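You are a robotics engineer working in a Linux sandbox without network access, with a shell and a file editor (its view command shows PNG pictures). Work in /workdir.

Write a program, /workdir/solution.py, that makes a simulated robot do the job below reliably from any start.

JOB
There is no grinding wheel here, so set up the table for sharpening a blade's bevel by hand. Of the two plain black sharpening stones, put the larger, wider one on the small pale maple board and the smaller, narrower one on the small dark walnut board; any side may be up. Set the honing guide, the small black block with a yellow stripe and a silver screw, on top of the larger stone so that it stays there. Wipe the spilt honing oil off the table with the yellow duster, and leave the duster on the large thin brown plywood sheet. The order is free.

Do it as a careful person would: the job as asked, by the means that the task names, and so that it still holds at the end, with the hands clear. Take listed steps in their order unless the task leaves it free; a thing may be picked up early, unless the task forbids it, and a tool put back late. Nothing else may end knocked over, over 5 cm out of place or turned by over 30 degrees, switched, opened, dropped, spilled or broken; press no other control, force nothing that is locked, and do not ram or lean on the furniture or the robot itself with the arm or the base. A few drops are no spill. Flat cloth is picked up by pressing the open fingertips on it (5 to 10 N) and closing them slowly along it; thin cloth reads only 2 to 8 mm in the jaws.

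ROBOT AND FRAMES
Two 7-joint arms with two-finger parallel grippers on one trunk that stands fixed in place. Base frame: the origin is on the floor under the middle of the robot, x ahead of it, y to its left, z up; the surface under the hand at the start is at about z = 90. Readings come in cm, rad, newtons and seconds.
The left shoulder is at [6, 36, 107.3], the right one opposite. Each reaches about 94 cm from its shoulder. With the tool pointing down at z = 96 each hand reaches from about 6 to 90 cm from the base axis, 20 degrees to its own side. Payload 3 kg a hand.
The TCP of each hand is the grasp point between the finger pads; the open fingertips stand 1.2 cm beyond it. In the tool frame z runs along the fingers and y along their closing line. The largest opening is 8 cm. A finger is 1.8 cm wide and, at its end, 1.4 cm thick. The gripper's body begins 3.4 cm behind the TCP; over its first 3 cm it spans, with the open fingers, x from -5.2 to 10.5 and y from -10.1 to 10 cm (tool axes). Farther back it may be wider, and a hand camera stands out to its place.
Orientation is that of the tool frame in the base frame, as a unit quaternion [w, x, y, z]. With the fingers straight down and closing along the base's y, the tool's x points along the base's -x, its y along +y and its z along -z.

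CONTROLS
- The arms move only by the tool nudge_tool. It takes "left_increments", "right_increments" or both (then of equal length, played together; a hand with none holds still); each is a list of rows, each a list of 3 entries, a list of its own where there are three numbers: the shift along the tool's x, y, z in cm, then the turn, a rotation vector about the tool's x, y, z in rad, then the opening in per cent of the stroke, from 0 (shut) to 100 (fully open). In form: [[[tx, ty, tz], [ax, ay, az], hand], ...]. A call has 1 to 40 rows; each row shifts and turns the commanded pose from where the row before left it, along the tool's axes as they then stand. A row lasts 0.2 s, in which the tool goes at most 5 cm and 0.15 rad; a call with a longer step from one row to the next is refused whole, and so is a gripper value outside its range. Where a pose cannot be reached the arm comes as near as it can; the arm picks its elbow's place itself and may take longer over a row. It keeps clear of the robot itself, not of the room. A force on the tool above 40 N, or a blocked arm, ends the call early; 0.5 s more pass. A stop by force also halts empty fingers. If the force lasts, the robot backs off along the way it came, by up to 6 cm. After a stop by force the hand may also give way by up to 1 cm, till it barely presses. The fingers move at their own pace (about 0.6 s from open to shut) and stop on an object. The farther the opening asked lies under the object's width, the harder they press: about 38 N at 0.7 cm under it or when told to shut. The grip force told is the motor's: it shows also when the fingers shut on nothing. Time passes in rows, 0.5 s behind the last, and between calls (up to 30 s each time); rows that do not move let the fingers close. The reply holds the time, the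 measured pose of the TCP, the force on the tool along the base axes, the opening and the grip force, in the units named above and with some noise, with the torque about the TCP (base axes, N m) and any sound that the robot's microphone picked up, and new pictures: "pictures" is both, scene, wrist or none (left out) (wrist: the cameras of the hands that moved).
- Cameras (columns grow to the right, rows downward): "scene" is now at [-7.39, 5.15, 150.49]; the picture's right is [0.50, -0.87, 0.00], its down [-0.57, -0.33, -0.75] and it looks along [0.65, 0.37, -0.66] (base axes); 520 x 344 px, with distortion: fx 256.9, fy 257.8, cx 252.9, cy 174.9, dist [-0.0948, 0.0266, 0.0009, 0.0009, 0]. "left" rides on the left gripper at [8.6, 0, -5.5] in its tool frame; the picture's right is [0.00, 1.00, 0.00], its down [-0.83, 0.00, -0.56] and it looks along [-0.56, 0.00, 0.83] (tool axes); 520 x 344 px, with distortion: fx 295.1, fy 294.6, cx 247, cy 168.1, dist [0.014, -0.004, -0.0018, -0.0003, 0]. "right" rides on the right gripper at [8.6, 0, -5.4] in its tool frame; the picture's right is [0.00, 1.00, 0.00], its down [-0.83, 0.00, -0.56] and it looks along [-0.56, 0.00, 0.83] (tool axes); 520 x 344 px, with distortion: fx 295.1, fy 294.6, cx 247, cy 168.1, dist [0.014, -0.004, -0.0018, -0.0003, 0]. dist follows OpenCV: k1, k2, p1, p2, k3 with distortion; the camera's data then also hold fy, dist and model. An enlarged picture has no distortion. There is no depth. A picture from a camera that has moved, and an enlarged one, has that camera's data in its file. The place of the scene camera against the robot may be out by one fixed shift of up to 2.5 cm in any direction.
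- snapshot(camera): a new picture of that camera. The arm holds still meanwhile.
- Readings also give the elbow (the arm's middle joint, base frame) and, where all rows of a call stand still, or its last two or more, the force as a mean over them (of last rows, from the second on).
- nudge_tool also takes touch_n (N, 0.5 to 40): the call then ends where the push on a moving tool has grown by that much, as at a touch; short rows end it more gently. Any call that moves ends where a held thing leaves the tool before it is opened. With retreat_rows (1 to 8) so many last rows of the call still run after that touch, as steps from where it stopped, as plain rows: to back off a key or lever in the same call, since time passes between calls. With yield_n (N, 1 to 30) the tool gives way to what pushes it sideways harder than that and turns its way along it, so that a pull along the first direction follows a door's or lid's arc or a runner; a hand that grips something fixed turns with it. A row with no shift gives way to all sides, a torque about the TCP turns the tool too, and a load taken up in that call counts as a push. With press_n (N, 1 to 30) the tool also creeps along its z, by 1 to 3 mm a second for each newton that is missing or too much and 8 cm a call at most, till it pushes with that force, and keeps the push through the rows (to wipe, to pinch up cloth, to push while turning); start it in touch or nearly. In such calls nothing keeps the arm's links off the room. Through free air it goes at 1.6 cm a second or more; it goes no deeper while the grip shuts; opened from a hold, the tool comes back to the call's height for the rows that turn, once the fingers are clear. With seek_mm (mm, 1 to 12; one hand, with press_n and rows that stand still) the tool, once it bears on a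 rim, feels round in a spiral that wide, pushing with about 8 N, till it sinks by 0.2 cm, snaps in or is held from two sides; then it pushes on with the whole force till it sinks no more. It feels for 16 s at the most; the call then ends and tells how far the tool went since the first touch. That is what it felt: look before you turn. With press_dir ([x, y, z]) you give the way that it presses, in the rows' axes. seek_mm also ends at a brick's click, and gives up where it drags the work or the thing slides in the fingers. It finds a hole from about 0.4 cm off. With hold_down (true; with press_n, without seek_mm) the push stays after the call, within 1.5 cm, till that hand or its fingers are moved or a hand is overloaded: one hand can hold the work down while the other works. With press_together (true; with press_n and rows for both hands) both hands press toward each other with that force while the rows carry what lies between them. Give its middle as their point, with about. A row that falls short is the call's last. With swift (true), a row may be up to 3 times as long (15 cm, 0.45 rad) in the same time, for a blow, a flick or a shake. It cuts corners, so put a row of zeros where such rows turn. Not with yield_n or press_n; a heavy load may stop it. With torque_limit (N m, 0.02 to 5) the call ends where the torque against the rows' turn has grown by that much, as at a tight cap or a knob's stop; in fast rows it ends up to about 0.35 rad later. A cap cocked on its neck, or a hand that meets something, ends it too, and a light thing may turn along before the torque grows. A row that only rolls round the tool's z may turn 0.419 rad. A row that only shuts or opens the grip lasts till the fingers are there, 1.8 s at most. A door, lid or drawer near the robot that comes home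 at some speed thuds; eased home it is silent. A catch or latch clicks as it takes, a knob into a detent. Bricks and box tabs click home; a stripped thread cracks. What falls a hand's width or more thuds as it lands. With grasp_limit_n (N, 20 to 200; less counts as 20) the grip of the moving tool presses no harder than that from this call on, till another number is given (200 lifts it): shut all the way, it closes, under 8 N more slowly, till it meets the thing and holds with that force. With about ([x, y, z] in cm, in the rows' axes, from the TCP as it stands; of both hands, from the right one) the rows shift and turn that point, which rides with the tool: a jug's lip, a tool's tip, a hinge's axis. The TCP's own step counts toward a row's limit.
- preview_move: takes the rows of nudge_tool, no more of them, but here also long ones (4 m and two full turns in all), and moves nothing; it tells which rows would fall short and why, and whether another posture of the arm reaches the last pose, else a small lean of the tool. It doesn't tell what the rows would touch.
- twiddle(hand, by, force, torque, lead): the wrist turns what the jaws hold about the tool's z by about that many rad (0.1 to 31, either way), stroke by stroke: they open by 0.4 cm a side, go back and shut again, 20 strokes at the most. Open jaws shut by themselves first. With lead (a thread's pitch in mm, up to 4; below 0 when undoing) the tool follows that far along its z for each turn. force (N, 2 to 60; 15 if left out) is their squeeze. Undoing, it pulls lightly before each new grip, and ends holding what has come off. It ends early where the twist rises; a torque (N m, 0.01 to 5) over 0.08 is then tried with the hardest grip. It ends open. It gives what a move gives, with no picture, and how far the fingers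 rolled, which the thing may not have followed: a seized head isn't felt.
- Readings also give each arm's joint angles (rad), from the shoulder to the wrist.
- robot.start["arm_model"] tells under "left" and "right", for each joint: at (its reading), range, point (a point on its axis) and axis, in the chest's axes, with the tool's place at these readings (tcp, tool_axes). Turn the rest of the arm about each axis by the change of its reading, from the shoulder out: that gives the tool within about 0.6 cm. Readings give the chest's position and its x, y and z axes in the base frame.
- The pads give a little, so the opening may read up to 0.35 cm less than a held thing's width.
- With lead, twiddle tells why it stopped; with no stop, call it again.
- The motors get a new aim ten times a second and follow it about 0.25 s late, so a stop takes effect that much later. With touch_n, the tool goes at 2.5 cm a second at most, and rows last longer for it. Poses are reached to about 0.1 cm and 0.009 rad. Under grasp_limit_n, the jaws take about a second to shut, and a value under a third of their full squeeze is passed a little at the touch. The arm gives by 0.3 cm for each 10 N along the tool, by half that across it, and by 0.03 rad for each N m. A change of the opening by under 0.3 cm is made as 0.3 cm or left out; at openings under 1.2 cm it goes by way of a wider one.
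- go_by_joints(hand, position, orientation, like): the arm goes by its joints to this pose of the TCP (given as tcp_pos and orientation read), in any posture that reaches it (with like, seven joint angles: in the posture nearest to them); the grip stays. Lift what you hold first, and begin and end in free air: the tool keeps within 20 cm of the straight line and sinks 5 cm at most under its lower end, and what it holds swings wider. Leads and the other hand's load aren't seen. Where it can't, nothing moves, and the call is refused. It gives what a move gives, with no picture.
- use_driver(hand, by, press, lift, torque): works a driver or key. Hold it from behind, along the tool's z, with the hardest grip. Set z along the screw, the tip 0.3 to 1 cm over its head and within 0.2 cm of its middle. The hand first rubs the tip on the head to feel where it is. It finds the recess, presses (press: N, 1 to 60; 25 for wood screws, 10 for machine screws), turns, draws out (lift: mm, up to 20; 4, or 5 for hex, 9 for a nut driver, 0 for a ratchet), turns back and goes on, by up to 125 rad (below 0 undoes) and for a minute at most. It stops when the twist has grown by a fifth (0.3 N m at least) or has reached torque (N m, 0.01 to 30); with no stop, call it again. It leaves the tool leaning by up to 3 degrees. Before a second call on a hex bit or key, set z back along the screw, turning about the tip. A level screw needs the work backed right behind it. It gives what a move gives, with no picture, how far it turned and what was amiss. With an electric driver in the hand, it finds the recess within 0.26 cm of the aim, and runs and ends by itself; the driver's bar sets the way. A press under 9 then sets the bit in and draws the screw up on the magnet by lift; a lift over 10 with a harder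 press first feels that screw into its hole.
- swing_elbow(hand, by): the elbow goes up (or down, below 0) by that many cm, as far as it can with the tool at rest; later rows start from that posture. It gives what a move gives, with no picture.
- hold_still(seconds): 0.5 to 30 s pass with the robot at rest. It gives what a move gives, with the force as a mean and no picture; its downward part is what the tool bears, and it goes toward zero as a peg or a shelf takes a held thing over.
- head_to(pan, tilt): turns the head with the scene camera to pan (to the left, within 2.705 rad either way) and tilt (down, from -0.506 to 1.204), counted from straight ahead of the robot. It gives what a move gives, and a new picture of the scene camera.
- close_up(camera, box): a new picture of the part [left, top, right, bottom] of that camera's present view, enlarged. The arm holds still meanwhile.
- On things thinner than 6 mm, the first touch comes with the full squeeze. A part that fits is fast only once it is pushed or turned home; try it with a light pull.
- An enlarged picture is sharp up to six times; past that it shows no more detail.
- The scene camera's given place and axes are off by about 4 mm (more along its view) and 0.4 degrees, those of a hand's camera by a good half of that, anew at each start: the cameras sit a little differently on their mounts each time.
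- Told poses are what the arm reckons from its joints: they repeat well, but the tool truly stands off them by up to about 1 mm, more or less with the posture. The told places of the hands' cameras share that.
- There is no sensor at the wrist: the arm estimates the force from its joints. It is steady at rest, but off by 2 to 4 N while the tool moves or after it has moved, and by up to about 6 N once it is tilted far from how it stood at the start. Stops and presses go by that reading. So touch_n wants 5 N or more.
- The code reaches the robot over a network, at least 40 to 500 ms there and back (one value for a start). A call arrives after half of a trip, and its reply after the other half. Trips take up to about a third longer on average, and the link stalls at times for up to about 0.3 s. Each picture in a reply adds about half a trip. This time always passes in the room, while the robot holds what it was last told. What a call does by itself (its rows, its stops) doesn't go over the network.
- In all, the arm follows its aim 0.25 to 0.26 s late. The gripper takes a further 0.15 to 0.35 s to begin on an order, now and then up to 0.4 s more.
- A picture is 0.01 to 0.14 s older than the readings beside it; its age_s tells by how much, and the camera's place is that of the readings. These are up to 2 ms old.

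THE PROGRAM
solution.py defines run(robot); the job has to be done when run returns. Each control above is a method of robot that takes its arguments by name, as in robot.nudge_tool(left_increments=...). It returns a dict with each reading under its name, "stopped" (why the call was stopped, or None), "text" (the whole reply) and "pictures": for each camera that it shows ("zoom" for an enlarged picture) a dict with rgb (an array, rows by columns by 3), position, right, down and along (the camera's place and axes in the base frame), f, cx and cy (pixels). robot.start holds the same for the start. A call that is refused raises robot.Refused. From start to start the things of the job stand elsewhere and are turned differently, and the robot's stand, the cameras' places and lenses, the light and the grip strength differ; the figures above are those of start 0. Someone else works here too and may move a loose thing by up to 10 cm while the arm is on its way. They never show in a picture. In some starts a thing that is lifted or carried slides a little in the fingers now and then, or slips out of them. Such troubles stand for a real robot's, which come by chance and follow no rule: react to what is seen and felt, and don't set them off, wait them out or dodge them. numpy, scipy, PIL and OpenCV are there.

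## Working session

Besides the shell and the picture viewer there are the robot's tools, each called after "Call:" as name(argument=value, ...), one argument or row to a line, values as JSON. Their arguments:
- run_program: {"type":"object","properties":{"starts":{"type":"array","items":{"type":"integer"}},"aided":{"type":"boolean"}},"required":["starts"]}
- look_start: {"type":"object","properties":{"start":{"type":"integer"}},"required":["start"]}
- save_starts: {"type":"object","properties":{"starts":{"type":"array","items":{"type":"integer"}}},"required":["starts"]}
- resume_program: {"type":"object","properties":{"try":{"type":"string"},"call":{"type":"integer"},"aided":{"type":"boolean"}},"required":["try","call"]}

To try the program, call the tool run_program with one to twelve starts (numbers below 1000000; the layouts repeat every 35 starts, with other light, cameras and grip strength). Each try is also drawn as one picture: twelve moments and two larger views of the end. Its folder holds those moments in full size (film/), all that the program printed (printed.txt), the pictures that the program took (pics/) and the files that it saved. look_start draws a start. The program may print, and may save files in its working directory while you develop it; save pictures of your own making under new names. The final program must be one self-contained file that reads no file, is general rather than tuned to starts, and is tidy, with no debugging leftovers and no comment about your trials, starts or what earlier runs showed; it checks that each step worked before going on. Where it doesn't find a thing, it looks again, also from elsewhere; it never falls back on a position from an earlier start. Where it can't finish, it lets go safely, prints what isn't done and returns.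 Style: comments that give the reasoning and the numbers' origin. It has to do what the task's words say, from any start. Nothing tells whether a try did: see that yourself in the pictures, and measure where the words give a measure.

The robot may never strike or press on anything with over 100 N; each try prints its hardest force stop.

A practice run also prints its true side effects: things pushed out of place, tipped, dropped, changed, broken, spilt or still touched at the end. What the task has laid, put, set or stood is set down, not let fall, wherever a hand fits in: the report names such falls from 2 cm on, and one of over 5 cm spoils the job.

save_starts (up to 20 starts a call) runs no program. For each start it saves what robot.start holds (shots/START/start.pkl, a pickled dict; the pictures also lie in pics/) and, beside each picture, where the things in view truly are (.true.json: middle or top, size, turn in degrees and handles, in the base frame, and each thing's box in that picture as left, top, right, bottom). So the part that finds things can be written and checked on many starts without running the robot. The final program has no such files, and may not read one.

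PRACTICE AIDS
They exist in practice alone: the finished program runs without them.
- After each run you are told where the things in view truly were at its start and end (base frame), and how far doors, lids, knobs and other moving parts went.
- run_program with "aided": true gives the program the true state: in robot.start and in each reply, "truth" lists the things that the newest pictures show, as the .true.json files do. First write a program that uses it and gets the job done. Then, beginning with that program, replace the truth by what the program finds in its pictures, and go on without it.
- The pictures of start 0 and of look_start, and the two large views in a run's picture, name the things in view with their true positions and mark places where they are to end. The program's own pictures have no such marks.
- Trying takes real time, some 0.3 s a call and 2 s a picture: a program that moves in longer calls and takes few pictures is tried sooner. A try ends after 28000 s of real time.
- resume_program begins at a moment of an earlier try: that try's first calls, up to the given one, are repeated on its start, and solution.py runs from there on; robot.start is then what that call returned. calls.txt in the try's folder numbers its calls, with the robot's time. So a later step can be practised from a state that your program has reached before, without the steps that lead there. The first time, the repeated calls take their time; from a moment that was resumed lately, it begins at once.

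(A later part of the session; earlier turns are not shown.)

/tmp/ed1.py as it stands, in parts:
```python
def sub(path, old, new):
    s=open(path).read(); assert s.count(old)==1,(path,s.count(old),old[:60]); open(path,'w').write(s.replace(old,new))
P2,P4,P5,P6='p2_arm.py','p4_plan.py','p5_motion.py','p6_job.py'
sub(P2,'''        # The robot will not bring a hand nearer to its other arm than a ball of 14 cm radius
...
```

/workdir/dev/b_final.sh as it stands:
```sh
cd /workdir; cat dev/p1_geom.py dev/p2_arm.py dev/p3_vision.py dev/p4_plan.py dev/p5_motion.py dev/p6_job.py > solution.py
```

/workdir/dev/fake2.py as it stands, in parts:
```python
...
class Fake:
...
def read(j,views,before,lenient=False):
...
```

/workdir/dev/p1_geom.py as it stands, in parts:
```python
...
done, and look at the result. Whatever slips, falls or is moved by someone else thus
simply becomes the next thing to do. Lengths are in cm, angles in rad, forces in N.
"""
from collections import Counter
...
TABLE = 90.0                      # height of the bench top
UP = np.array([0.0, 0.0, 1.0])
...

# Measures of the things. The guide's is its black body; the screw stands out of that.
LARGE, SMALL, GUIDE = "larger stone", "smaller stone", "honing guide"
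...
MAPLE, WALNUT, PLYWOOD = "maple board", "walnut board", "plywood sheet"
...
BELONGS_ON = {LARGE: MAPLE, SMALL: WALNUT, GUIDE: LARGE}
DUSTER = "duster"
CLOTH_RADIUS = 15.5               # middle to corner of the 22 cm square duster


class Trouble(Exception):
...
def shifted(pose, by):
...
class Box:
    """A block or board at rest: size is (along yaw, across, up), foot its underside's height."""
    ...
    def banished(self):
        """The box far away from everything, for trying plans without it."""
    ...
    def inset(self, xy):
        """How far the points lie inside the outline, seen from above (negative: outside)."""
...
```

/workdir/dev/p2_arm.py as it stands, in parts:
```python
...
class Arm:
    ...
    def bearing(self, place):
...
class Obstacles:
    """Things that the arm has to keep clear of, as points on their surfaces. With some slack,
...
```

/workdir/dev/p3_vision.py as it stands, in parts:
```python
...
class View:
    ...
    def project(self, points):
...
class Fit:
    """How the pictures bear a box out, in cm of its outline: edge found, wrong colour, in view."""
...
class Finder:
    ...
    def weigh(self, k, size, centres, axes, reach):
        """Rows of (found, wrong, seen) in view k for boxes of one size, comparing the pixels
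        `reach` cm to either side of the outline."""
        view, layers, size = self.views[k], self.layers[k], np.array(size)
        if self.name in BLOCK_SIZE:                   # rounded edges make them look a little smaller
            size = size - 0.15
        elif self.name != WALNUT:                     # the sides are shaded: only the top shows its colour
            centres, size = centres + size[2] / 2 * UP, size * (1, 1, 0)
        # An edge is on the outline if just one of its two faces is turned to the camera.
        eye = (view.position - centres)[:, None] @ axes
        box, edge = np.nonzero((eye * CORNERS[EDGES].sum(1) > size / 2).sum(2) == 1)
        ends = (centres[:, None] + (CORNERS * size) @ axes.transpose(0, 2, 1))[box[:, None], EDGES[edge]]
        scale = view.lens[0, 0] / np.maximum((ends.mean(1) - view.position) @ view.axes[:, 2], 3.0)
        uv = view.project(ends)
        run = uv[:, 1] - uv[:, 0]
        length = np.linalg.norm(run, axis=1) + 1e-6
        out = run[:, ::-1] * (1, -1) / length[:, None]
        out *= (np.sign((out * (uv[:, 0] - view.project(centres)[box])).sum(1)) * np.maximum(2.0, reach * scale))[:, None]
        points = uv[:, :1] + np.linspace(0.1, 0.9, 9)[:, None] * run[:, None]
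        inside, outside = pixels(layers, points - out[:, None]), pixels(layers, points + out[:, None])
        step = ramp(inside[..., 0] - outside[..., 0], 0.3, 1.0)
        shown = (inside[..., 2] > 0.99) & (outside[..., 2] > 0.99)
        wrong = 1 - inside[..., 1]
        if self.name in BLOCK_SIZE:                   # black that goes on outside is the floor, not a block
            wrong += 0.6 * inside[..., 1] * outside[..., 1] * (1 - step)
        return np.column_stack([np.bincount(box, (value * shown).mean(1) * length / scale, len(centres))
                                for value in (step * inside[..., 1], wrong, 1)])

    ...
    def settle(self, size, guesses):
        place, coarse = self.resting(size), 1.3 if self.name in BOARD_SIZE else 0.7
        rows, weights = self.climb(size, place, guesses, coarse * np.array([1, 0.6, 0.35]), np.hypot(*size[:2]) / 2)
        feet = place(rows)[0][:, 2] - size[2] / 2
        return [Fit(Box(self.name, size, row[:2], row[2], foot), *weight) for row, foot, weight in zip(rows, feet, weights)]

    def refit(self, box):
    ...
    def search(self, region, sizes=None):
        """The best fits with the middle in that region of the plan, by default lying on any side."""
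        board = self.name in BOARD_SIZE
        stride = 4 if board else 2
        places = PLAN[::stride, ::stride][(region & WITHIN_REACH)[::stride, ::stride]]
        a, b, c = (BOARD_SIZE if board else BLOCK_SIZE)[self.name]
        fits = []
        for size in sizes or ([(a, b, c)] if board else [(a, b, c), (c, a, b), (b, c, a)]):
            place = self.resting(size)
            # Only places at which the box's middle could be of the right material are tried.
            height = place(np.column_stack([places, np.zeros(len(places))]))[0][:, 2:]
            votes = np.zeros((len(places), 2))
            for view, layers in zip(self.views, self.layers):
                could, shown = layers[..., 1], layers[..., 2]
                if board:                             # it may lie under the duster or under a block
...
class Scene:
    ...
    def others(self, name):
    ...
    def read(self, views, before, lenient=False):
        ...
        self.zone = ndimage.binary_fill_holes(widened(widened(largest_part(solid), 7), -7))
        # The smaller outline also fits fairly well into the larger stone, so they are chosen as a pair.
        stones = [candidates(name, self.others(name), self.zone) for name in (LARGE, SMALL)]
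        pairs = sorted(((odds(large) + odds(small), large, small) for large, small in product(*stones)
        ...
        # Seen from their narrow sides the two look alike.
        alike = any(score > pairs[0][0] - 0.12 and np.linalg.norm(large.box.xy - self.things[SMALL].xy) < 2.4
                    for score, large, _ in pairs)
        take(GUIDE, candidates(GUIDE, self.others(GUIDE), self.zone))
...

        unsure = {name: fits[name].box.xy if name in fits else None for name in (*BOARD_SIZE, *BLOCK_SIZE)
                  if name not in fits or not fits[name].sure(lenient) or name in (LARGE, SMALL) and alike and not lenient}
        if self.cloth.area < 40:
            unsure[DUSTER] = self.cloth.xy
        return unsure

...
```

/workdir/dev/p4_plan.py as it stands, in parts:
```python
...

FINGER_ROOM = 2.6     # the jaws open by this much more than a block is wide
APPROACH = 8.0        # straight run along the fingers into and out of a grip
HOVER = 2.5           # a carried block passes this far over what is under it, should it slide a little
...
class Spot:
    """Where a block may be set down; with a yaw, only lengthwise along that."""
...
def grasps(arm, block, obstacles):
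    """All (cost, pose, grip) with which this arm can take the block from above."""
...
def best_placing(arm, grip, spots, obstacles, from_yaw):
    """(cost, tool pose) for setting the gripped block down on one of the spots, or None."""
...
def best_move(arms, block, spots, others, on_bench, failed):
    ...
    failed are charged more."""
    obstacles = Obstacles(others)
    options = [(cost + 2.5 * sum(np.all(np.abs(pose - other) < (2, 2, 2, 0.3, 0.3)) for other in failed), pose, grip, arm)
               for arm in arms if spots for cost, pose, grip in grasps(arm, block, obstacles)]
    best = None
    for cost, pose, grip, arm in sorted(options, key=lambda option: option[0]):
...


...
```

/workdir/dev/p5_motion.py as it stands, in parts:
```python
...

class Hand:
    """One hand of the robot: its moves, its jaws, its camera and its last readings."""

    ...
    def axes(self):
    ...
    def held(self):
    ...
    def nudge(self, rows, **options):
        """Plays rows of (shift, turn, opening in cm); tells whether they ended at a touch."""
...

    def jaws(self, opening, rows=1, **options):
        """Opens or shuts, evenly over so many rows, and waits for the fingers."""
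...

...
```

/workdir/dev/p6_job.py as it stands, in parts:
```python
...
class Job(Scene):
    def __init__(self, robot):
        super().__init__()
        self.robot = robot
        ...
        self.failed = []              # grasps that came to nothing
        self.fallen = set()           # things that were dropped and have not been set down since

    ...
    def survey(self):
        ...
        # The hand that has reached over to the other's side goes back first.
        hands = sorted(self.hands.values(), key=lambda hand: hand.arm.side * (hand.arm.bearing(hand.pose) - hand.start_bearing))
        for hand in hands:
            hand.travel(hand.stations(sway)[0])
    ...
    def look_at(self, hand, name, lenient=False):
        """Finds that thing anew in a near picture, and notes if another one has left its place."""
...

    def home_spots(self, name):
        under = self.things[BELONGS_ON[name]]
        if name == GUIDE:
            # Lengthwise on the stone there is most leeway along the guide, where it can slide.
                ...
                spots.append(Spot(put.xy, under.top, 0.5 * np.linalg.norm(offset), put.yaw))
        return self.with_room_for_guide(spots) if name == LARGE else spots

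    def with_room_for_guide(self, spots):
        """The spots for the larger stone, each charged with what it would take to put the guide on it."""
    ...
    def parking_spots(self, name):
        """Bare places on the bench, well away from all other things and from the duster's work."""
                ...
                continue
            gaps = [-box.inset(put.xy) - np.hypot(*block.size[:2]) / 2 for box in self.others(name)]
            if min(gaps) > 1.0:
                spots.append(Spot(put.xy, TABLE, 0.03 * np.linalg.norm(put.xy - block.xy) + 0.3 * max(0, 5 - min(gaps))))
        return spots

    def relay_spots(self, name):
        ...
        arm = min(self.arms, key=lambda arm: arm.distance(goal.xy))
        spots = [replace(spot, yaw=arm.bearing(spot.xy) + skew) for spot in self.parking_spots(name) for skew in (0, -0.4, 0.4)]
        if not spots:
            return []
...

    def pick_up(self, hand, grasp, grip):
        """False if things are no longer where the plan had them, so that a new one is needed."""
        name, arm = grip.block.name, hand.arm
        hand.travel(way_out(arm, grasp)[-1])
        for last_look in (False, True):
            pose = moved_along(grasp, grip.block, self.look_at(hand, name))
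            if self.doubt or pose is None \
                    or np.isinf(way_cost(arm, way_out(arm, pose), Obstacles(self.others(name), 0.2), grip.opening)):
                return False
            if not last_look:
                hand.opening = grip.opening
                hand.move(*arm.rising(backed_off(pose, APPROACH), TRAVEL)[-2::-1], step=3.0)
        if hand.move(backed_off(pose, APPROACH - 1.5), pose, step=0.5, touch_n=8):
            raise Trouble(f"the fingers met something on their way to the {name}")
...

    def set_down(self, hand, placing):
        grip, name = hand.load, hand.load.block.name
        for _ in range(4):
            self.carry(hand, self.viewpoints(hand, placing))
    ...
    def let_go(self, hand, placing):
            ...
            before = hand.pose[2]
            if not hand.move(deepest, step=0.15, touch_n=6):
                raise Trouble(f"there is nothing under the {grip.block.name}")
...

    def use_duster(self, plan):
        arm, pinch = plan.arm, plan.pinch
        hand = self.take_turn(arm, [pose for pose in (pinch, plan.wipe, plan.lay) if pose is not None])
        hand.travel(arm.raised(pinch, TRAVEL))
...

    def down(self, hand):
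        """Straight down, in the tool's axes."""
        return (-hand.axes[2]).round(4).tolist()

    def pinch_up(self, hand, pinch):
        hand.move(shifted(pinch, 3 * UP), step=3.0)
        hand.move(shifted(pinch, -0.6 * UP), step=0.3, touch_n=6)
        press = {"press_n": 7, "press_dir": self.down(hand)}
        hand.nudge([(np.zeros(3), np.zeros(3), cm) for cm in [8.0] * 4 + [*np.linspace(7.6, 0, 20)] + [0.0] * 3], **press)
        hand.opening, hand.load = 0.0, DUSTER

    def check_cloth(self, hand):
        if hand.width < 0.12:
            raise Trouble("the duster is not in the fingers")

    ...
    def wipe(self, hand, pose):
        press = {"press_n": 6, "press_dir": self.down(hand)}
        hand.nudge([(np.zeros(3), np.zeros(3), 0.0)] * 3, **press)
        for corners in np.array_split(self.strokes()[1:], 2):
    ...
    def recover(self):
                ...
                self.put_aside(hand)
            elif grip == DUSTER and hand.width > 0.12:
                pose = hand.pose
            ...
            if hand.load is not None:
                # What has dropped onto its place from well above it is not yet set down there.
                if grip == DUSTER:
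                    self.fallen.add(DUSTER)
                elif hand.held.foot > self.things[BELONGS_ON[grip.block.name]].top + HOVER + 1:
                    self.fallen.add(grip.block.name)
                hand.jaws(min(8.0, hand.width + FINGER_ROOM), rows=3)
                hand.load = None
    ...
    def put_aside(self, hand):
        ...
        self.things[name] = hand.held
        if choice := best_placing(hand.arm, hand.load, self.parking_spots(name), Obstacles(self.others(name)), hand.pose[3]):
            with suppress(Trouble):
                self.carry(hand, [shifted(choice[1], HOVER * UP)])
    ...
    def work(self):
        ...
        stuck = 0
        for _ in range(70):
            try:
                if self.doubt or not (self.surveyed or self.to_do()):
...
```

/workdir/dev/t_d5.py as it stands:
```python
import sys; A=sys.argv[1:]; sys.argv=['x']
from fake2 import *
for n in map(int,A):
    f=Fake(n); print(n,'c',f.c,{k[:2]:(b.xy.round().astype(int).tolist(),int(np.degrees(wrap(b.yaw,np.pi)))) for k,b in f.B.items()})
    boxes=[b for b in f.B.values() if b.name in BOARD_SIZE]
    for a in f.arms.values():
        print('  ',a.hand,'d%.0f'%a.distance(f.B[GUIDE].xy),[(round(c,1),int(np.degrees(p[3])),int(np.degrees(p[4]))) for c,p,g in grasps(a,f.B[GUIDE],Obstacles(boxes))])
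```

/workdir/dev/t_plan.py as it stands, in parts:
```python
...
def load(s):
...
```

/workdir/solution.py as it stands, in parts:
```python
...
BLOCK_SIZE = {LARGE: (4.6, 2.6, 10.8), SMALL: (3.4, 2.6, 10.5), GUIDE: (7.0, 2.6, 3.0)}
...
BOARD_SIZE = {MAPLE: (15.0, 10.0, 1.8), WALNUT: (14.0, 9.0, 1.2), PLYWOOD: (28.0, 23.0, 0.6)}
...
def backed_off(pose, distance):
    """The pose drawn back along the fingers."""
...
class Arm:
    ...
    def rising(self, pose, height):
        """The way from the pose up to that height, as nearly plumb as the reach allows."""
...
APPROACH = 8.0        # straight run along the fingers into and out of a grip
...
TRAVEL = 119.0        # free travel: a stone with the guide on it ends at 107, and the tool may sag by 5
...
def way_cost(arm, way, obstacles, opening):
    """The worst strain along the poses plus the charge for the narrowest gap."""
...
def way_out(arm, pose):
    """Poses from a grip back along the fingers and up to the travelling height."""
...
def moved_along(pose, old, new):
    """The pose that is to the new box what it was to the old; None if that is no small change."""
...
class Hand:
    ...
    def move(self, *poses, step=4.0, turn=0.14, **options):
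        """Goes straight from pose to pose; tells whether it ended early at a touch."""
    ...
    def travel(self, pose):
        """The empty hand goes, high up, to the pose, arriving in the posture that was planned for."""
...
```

```bash
cd /workdir/dev && cat > /tmp/ed8.py <<'EOF'
exec(open('/tmp/ed1.py').read().split("P2,P4")[0])
P6='p6_job.py'
sub(P6,'''                # What has dropped onto its place from well above it is not yet set down there.
                if grip == DUSTER:
                    self.fallen.add(DUSTER)
                elif hand.held.foot > self.things[BELONGS_ON[grip.block.name]].top + HOVER + 1:
                    self.fallen.add(grip.block.name)
''','''                self.fallen.add(DUSTER if grip == DUSTER else grip.block.name)
''')
sub(P6,'# things that were dropped and have not been set down since','# dropped things: they are taken up again wherever they have landed')
EOF
python3 /tmp/ed8.py; cat > t_dead.py <<'EOF'
import sys; A=sys.argv[1:]; sys.argv=['x']
from fake2 import *
f=Fake(4); far=Obstacles([f.B[MAPLE].banished()])
sizes=[(GUIDE,(7,2.6,3)),(LARGE,(4.6,2.6,10.8)),(LARGE,(10.8,4.6,2.6))]
name,size=sizes[int(A[0])]
print(name,size,' columns y=60..10, cell = number of 4 yaws with a grasp')
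for x in range(21,37,3):
    print(x,''.join(str(sum(any(grasps(a,Box(name,size,np.array([x,y*1.]),yaw,90.),far) for a in f.arms.values()) for yaw in np.arange(4)*np.pi/4)) for y in range(60,9,-3)),flush=True)
EOF
export OMP_NUM_THREADS=1; python3 t_dead.py 0 > /tmp/a.txt & cd /workdir/dev; python3 t_dead.py 1 > /tmp/b.txt; wait; cat /tmp/a.txt /tmp/b.txt; python3 t_d5.py 1011; python3 -c "
import pickle; print(pickle.load(open('/workdir/shots/4/start.pkl','rb'))['arm_model']['left']['range'])"
```

```text
honing guide (7, 2.6, 3)  columns y=60..10, cell = number of 4 yaws with a grasp
21 43310000000123344
24 43332000122233444
27 43332332222444444
30 44444333344444444
33 44444444444444444
36 44444444444444444
larger stone (4.6, 2.6, 10.8)  columns y=60..10, cell = number of 4 yaws with a grasp
21 44444442224444444
24 44444444444444444
27 44444444444444444
30 44444444444444444
33 44444444444444444
36 44444444444444444
1011 c [42.2 80. ] {'pl': ([43, 14], 1), 'ma': ([43, 43], 18), 'wa': ([54, 59], -3), 'la': ([30, 41], 5), 'sm': ([21, 55], -71), 'ho': ([22, 28], -63)}
   left d18 []
   right d66 []
[[-2.86234, 2.86234], [-1.72788, 1.72788], [-2.86234, 2.86234], [0.10472, 3.03687], [-2.86234, 2.86234], [-0.57596, 3.12414], [-3.64774, 2.07694]]
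```

```bash
cd /workdir/dev && cat > /tmp/ed9.py <<'EOF'
exec(open('/tmp/ed1.py').read().split("P2,P4")[0])
P3,P6='p3_vision.py','p6_job.py'
sub(P6,"return self.with_room_for_guide(spots) if name == LARGE else spots","return self.with_room_for_guide(spots) if name == LARGE and spots else spots")
sub(P3,'''        a, b, c = (BOARD_SIZE if board else BLOCK_SIZE)[self.name]
''','''        if not len(places):
            return []
        a, b, c = (BOARD_SIZE if board else BLOCK_SIZE)[self.name]
''')
sub(P6,'''    def pick_up(self, hand, grasp, grip):
        """False if things are no longer where the plan had them, so that a new one is needed."""
        name, arm = grip.block.name, hand.arm
        hand.travel(way_out(arm, grasp)[-1])
        for last_look in (False, True):
            pose = moved_along(grasp, grip.block, self.look_at(hand, name))
            if self.doubt or pose is None \\
                    or np.isinf(way_cost(arm, way_out(arm, pose), Obstacles(self.others(name), 0.2), grip.opening)):
                return False
            if not last_look:
                hand.opening = grip.opening
                hand.move(*arm.rising(backed_off(pose, APPROACH), TRAVEL)[-2::-1], step=3.0)
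''','''    def aim(self, hand, grasp, grip):
        """The grasp corrected by a new picture, or None if a correction will not do."""
        name = grip.block.name
        pose = moved_along(grasp, grip.block, self.look_at(hand, name))
        if self.doubt or pose is None:
            return None
        cost = way_cost(hand.arm, way_out(hand.arm, pose), Obstacles(self.others(name), 0.2), grip.opening)
        return pose if np.isfinite(cost) else None

    def pick_up(self, hand, grasp, grip):
        """False if things are no longer where the plan had them, so that a new one is needed."""
        name, arm = grip.block.name, hand.arm
        hand.travel(way_out(arm, grasp)[-1])
        if (pose := self.aim(hand, grasp, grip)) is None:
            return False
        hand.opening = grip.opening
        hand.move(*arm.rising(backed_off(pose, APPROACH), TRAVEL)[-2::-1], step=3.0)
        # The fingers go down only when two pictures running agree, as the block may be on the move.
        for _ in range(3):
            before, pose = pose, self.aim(hand, grasp, grip)
            if pose is None:
                return False
            if np.linalg.norm(pose[:2] - before[:2]) < 0.7:
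                break
''')
EOF
python3 /tmp/ed9.py; sh b_final.sh; cd /workdir; cat > dev/lint.py <<'EOF'
import ast,re,builtins
src=open('/workdir/solution.py').read(); t=ast.parse(src)
for i,l in enumerate(src.split('\n'),1):
    if len(l)>120: print('long',i,len(l),l.strip()[:60])
names=set()
for n in ast.walk(t):
    if isinstance(n,(ast.FunctionDef,ast.ClassDef)): names.add(n.name)
    if isinstance(n,ast.alias): names.add(n.asname or n.name)
    if isinstance(n,ast.Name) and isinstance(n.ctx,ast.Store): names.add(n.id)
    if isinstance(n,ast.Attribute) and isinstance(n.ctx,ast.Store): names.add(n.attr)
print('once',[n for n in names if len(re.findall(r'\b'+n+r'\b',src))<2])
for f in ast.walk(t):
    if isinstance(f,ast.FunctionDef):
        st={n.id for n in ast.walk(f) if isinstance(n,ast.Name) and isinstance(n.ctx,ast.Store)}|{a.arg for a in f.args.args}
        ld={n.id for n in ast.walk(f) if isinstance(n,ast.Name) and isinstance(n.ctx,ast.Load)}
        if st-ld-{'_','self'}: print('unused',f.name,st-ld-{'_','self'})
args={a.arg for n in ast.walk(t) if isinstance(n,ast.arguments) for a in n.args+[x for x in(n.vararg,n.kwarg) if x]}
print('undefined',{n.id for n in ast.walk(t) if isinstance(n,ast.Name)}-names-args-set(dir(builtins)))
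print(len(src.split('\n')),'lines')
EOF
python3 dev/lint.py
```

```text
long 533 122 out *= (np.sign((out * (uv[:, 0] - view.project(centres)[box
long 578 124 return [Fit(Box(self.name, size, row[:2], row[2], foot), *we
long 680 122 if name not in fits or not fits[name].sure(lenient) or name 
long 952 122 options = [(cost + 2.5 * sum(np.all(np.abs(pose - other) < (
long 1190 128 hands = sorted(self.hands.values(), key=lambda hand: hand.ar
long 1390 121 spots.append(Spot(put.xy, TABLE, 0.03 * np.linalg.norm(put.x
long 1397 128 spots = [replace(spot, yaw=arm.bearing(spot.xy) + skew) for 
long 1639 122 hand.nudge([(np.zeros(3), np.zeros(3), cm) for cm in [8.0] *
long 1691 125 if choice := best_placing(hand.arm, hand.load, self.parking_
once []
undefined {'trouble'}
1726 lines
```

```bash
cd /workdir/dev && cat > /tmp/ed10.py <<'EOF'
exec(open('/tmp/ed1.py').read().split("P2,P4")[0])
P1,P2,P3,P4,P5,P6='p1_geom.py p2_arm.py p3_vision.py p4_plan.py p5_motion.py p6_job.py'.split()
sub(P3,'''        out *= (np.sign((out * (uv[:, 0] - view.project(centres)[box])).sum(1)) * np.maximum(2.0, reach * scale))[:, None]
''','''        outward = np.sign((out * (uv[:, 0] - view.project(centres)[box])).sum(1))
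        out *= (outward * np.maximum(2.0, reach * scale))[:, None]       # 2 pixels at least, for the blur
''')
sub(P3,'''        return [Fit(Box(self.name, size, row[:2], row[2], foot), *weight) for row, foot, weight in zip(rows, feet, weights)]''',
'''        return [Fit(Box(self.name, size, row[:2], row[2], foot), *weight)
                for row, foot, weight in zip(rows, feet, weights)]''')
sub(P3,'''        alike = any(score > pairs[0][0] - 0.12 and np.linalg.norm(large.box.xy - self.things[SMALL].xy) < 2.4
                    for score, large, _ in pairs)''','''        alike = not lenient and any(
            score > pairs[0][0] - 0.12 and np.linalg.norm(large.box.xy - self.things[SMALL].xy) < 2.4
            for score, large, _ in pairs)''')
sub(P3,' or name in (LARGE, SMALL) and alike and not lenient}',' or name in (LARGE, SMALL) and alike}')
sub(P3,'''        if self.cloth.area < 40:
''','''        if self.cloth.area < 40:                      # even bunched up it covers twice that
''')
sub(P4,'''    obstacles = Obstacles(others)
    options = [(cost + 2.5 * sum(np.all(np.abs(pose - other) < (2, 2, 2, 0.3, 0.3)) for other in failed), pose, grip, arm)
               for arm in arms if spots for cost, pose, grip in grasps(arm, block, obstacles)]
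''','''    def failures(pose):
        return sum(np.all(np.abs(pose - other) < (2, 2, 2, 0.3, 0.3)) for other in failed)

    obstacles = Obstacles(others)
    options = [(cost + 2.5 * failures(pose), pose, grip, arm)
               for arm in arms if spots for cost, pose, grip in grasps(arm, block, obstacles)]
''')
sub(P6,'''        hands = sorted(self.hands.values(), key=lambda hand: hand.arm.side * (hand.arm.bearing(hand.pose) - hand.start_bearing))
''','''        hands = sorted(self.hands.values(),
                       key=lambda hand: hand.arm.side * (hand.arm.bearing(hand.pose) - hand.start_bearing))
''')
sub(P6,'''            gaps = [-box.inset(put.xy) - np.hypot(*block.size[:2]) / 2 for box in self.others(name)]
            if min(gaps) > 1.0:
                spots.append(Spot(put.xy, TABLE, 0.03 * np.linalg.norm(put.xy - block.xy) + 0.3 * max(0, 5 - min(gaps))))
''','''            gap = min(-box.inset(put.xy) for box in self.others(name)) - np.hypot(*block.size[:2]) / 2
            if gap > 1.0:
                spots.append(Spot(put.xy, TABLE, 0.03 * np.linalg.norm(put.xy - block.xy) + 0.3 * max(0, 5 - gap)))
''')
sub(P6,'''        spots = [replace(spot, yaw=arm.bearing(spot.xy) + skew) for spot in self.parking_spots(name) for skew in (0, -0.4, 0.4)]
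''','''        spots = [replace(spot, yaw=arm.bearing(spot.xy) + skew)
                 for spot in self.parking_spots(name) for skew in (0, -0.4, 0.4)]
''')
sub(P6,'''    def pinch_up(self, hand, pinch):
        hand.move(shifted(pinch, 3 * UP), step=3.0)
        hand.move(shifted(pinch, -0.6 * UP), step=0.3, touch_n=6)
        press = {"press_n": 7, "press_dir": self.down(hand)}
        hand.nudge([(np.zeros(3), np.zeros(3), cm) for cm in [8.0] * 4 + [*np.linspace(7.6, 0, 20)] + [0.0] * 3], **press)
''','''    def pinch_up(self, hand, pinch):
        """Presses the open fingertips on the cloth, with the 5 to 10 N that it takes, and shuts them in 4 s."""
        hand.move(shifted(pinch, 3 * UP), step=3.0)
        hand.move(shifted(pinch, -0.6 * UP), step=0.3, touch_n=TOUCH)
        openings = [8.0] * 4 + [*np.linspace(7.6, 0, 20)] + [0.0] * 3
        hand.nudge([(np.zeros(3), np.zeros(3), cm) for cm in openings], **hand.pressing(7))
''')
sub(P6,'''    def down(self, hand):
        """Straight down, in the tool's axes."""
        return (-hand.axes[2]).round(4).tolist()

''','')
sub(P6,'''        press = {"press_n": 6, "press_dir": self.down(hand)}
''','''        """Rubs over the oil. Whether all of it has gone, the next survey shows."""
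        press = hand.pressing(6)
''')
sub(P5,'''    def jaws(self''','''    def pressing(self, force):
        """Options for a call that presses straight down, however the tool leans."""
        return {"press_n": force, "press_dir": (-self.axes[2]).round(4).tolist()}

    def jaws(self''')
sub(P5,'''class Hand:
''','''TOUCH = 6             # a push that counts as a touch; the force reading alone wanders by 2 to 4 N


class Hand:
''')
s=open(P6).read().replace('touch_n=6','touch_n=TOUCH').replace('touch_n=8','touch_n=TOUCH + 2'); open(P6,'w').write(s)
sub(P6,'''        if hand.width < 0.12:
''','''        if hand.width < CLOTH_IN_JAWS:
''')
sub(P6,'hand.width > 0.12:','hand.width > CLOTH_IN_JAWS:')
sub(P1,'''square duster
''','''square duster
CLOTH_IN_JAWS = 0.12              # pinched cloth reads 0.2 cm or more, empty jaws 0
''')
sub(P6,'''        if choice := best_placing(hand.arm, hand.load, self.parking_spots(name), Obstacles(self.others(name)), hand.pose[3]):
''','''        spots, obstacles = self.parking_spots(name), Obstacles(self.others(name))
        if choice := best_placing(hand.arm, hand.load, spots, obstacles, hand.pose[3]):
''')
sub(P4,'''FINGER_ROOM = 2.6 ''','''# Plans are compared by a cost that only ranks them: about 1 for each of a hand tilted by 30 degrees,
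# a gap 1 cm narrower than is comfortable, or a block set 2 cm off the middle of its board.

FINGER_ROOM = 2.6 ''')
sub(P1,'''# Measures of the things. The guide's is its black body; the screw stands out of that.''',
'''# Length, width and height of the things, as measured. The guide's are those of its black body;
# the screw stands out of that.''')
sub(P1,'''simply becomes the next thing to do. Lengths are in cm, angles in rad, forces in N.
''','''simply becomes the next thing to do. Things are found with the hands' cameras, by their
outlines and colours. Lengths are in cm, angles in rad, forces in N.
''')
sub(P6,'''    def __init__(self, robot):
        super().__init__()''','''    """Decides what to do next, does it and checks it."""

    def __init__(self, robot):
        super().__init__()''')
sub(P6,'''    def set_down(self, hand, placing):
''','''    def set_down(self, hand, placing):
        """Carries the block to its place, makes sure that its support is still there, and lets go."""
''')
sub(P6,'''    def home_spots(self, name):
''','''    def home_spots(self, name):
        """Places on the block's support: the nearer to the middle the better, a stone 1 cm inside the rim."""
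''')
sub(P6,'''    def use_duster(self, plan):
''','''    def use_duster(self, plan):
        """Pinches the duster up if it still lies as planned, wipes if need be, and lays it down."""
''')
sub(P6,'''        for _ in range(70):
''','''        for _ in range(70):                           # the job without mishaps takes under 10 rounds
''')
EOF
python3 /tmp/ed10.py; sh b_final.sh; python3 lint.py; timeout 500 sh par.sh fake2.py "[4,16,19,1000,1005,1017]" | cut -c1-420; grep -n -i -E 'start [0-9]|trial|run [0-9]|debug|truth|TODO' ../solution.py
```

```text
once []
undefined {'trouble'}
1751 lines
4 ok t=236 cpu=28 l la home t-31 [50. 43.] | du l off 0.0 wipe lay0 t0 | l sm home t-22 [50. 62.] | r ho park t-12 [36. 36.] | l ho home t-12 [49. 44.]
19 ok t=252 cpu=24 du l off 6.0 wipe lay53 t0 | du r off 0.0  lay0 t0 | r sm home t-31 [83. -6.] | r la home t-31 [ 72. -26.] | r ho home t-0 [ 72. -25.]
1005 ok t=241 cpu=30 r la home t-12 [ 73. -11.] | du l off 0.0 wipe lay0 t0 | l sm home t-31 [83.  4.] | slip sm | Trouble: the left hand the held thing left the tool. | l sm home t-31 [82.  5.] | r ho home t-0 [ 73. -10.]
16 ok t=202 cpu=34 r la home t-0 [ 72. -25.] | du l off 6.0 wipe lay1 t-39 | r sm home t-22 [82. -6.] | r ho home t-0 [ 72. -25.]
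1000 ok t=297 cpu=48 du l off 0.0 wipe lay0 t0 | l sm home t-31 [50. 65.] | l la home t-39 [40. 41.] | slip la | Trouble: the left hand the held thing left the tool. | r ho home t22 [38. 37.] | r ho park t12 [24. 22.] | r la home t22 [39. 40.] | r ho home t22 [39. 40.]
1017 ok t=243 cpu=32 du l off 2.0 wipe lay2 t-22 | slip du | Trouble: the left hand the held thing left the tool. | du r off 0.0  lay0 t0 | r sm home t-39 [87. -5.] | l la home t-12 [69. -9.] | r ho home t-0 [70. -9.]
```

```bash
cd /workdir && cp solution.py dev/solution_v1.py && md5sum solution.py
```

```text
aa8c44f0ab2946d23c0bd6443d7f6d0e  solution.py
```

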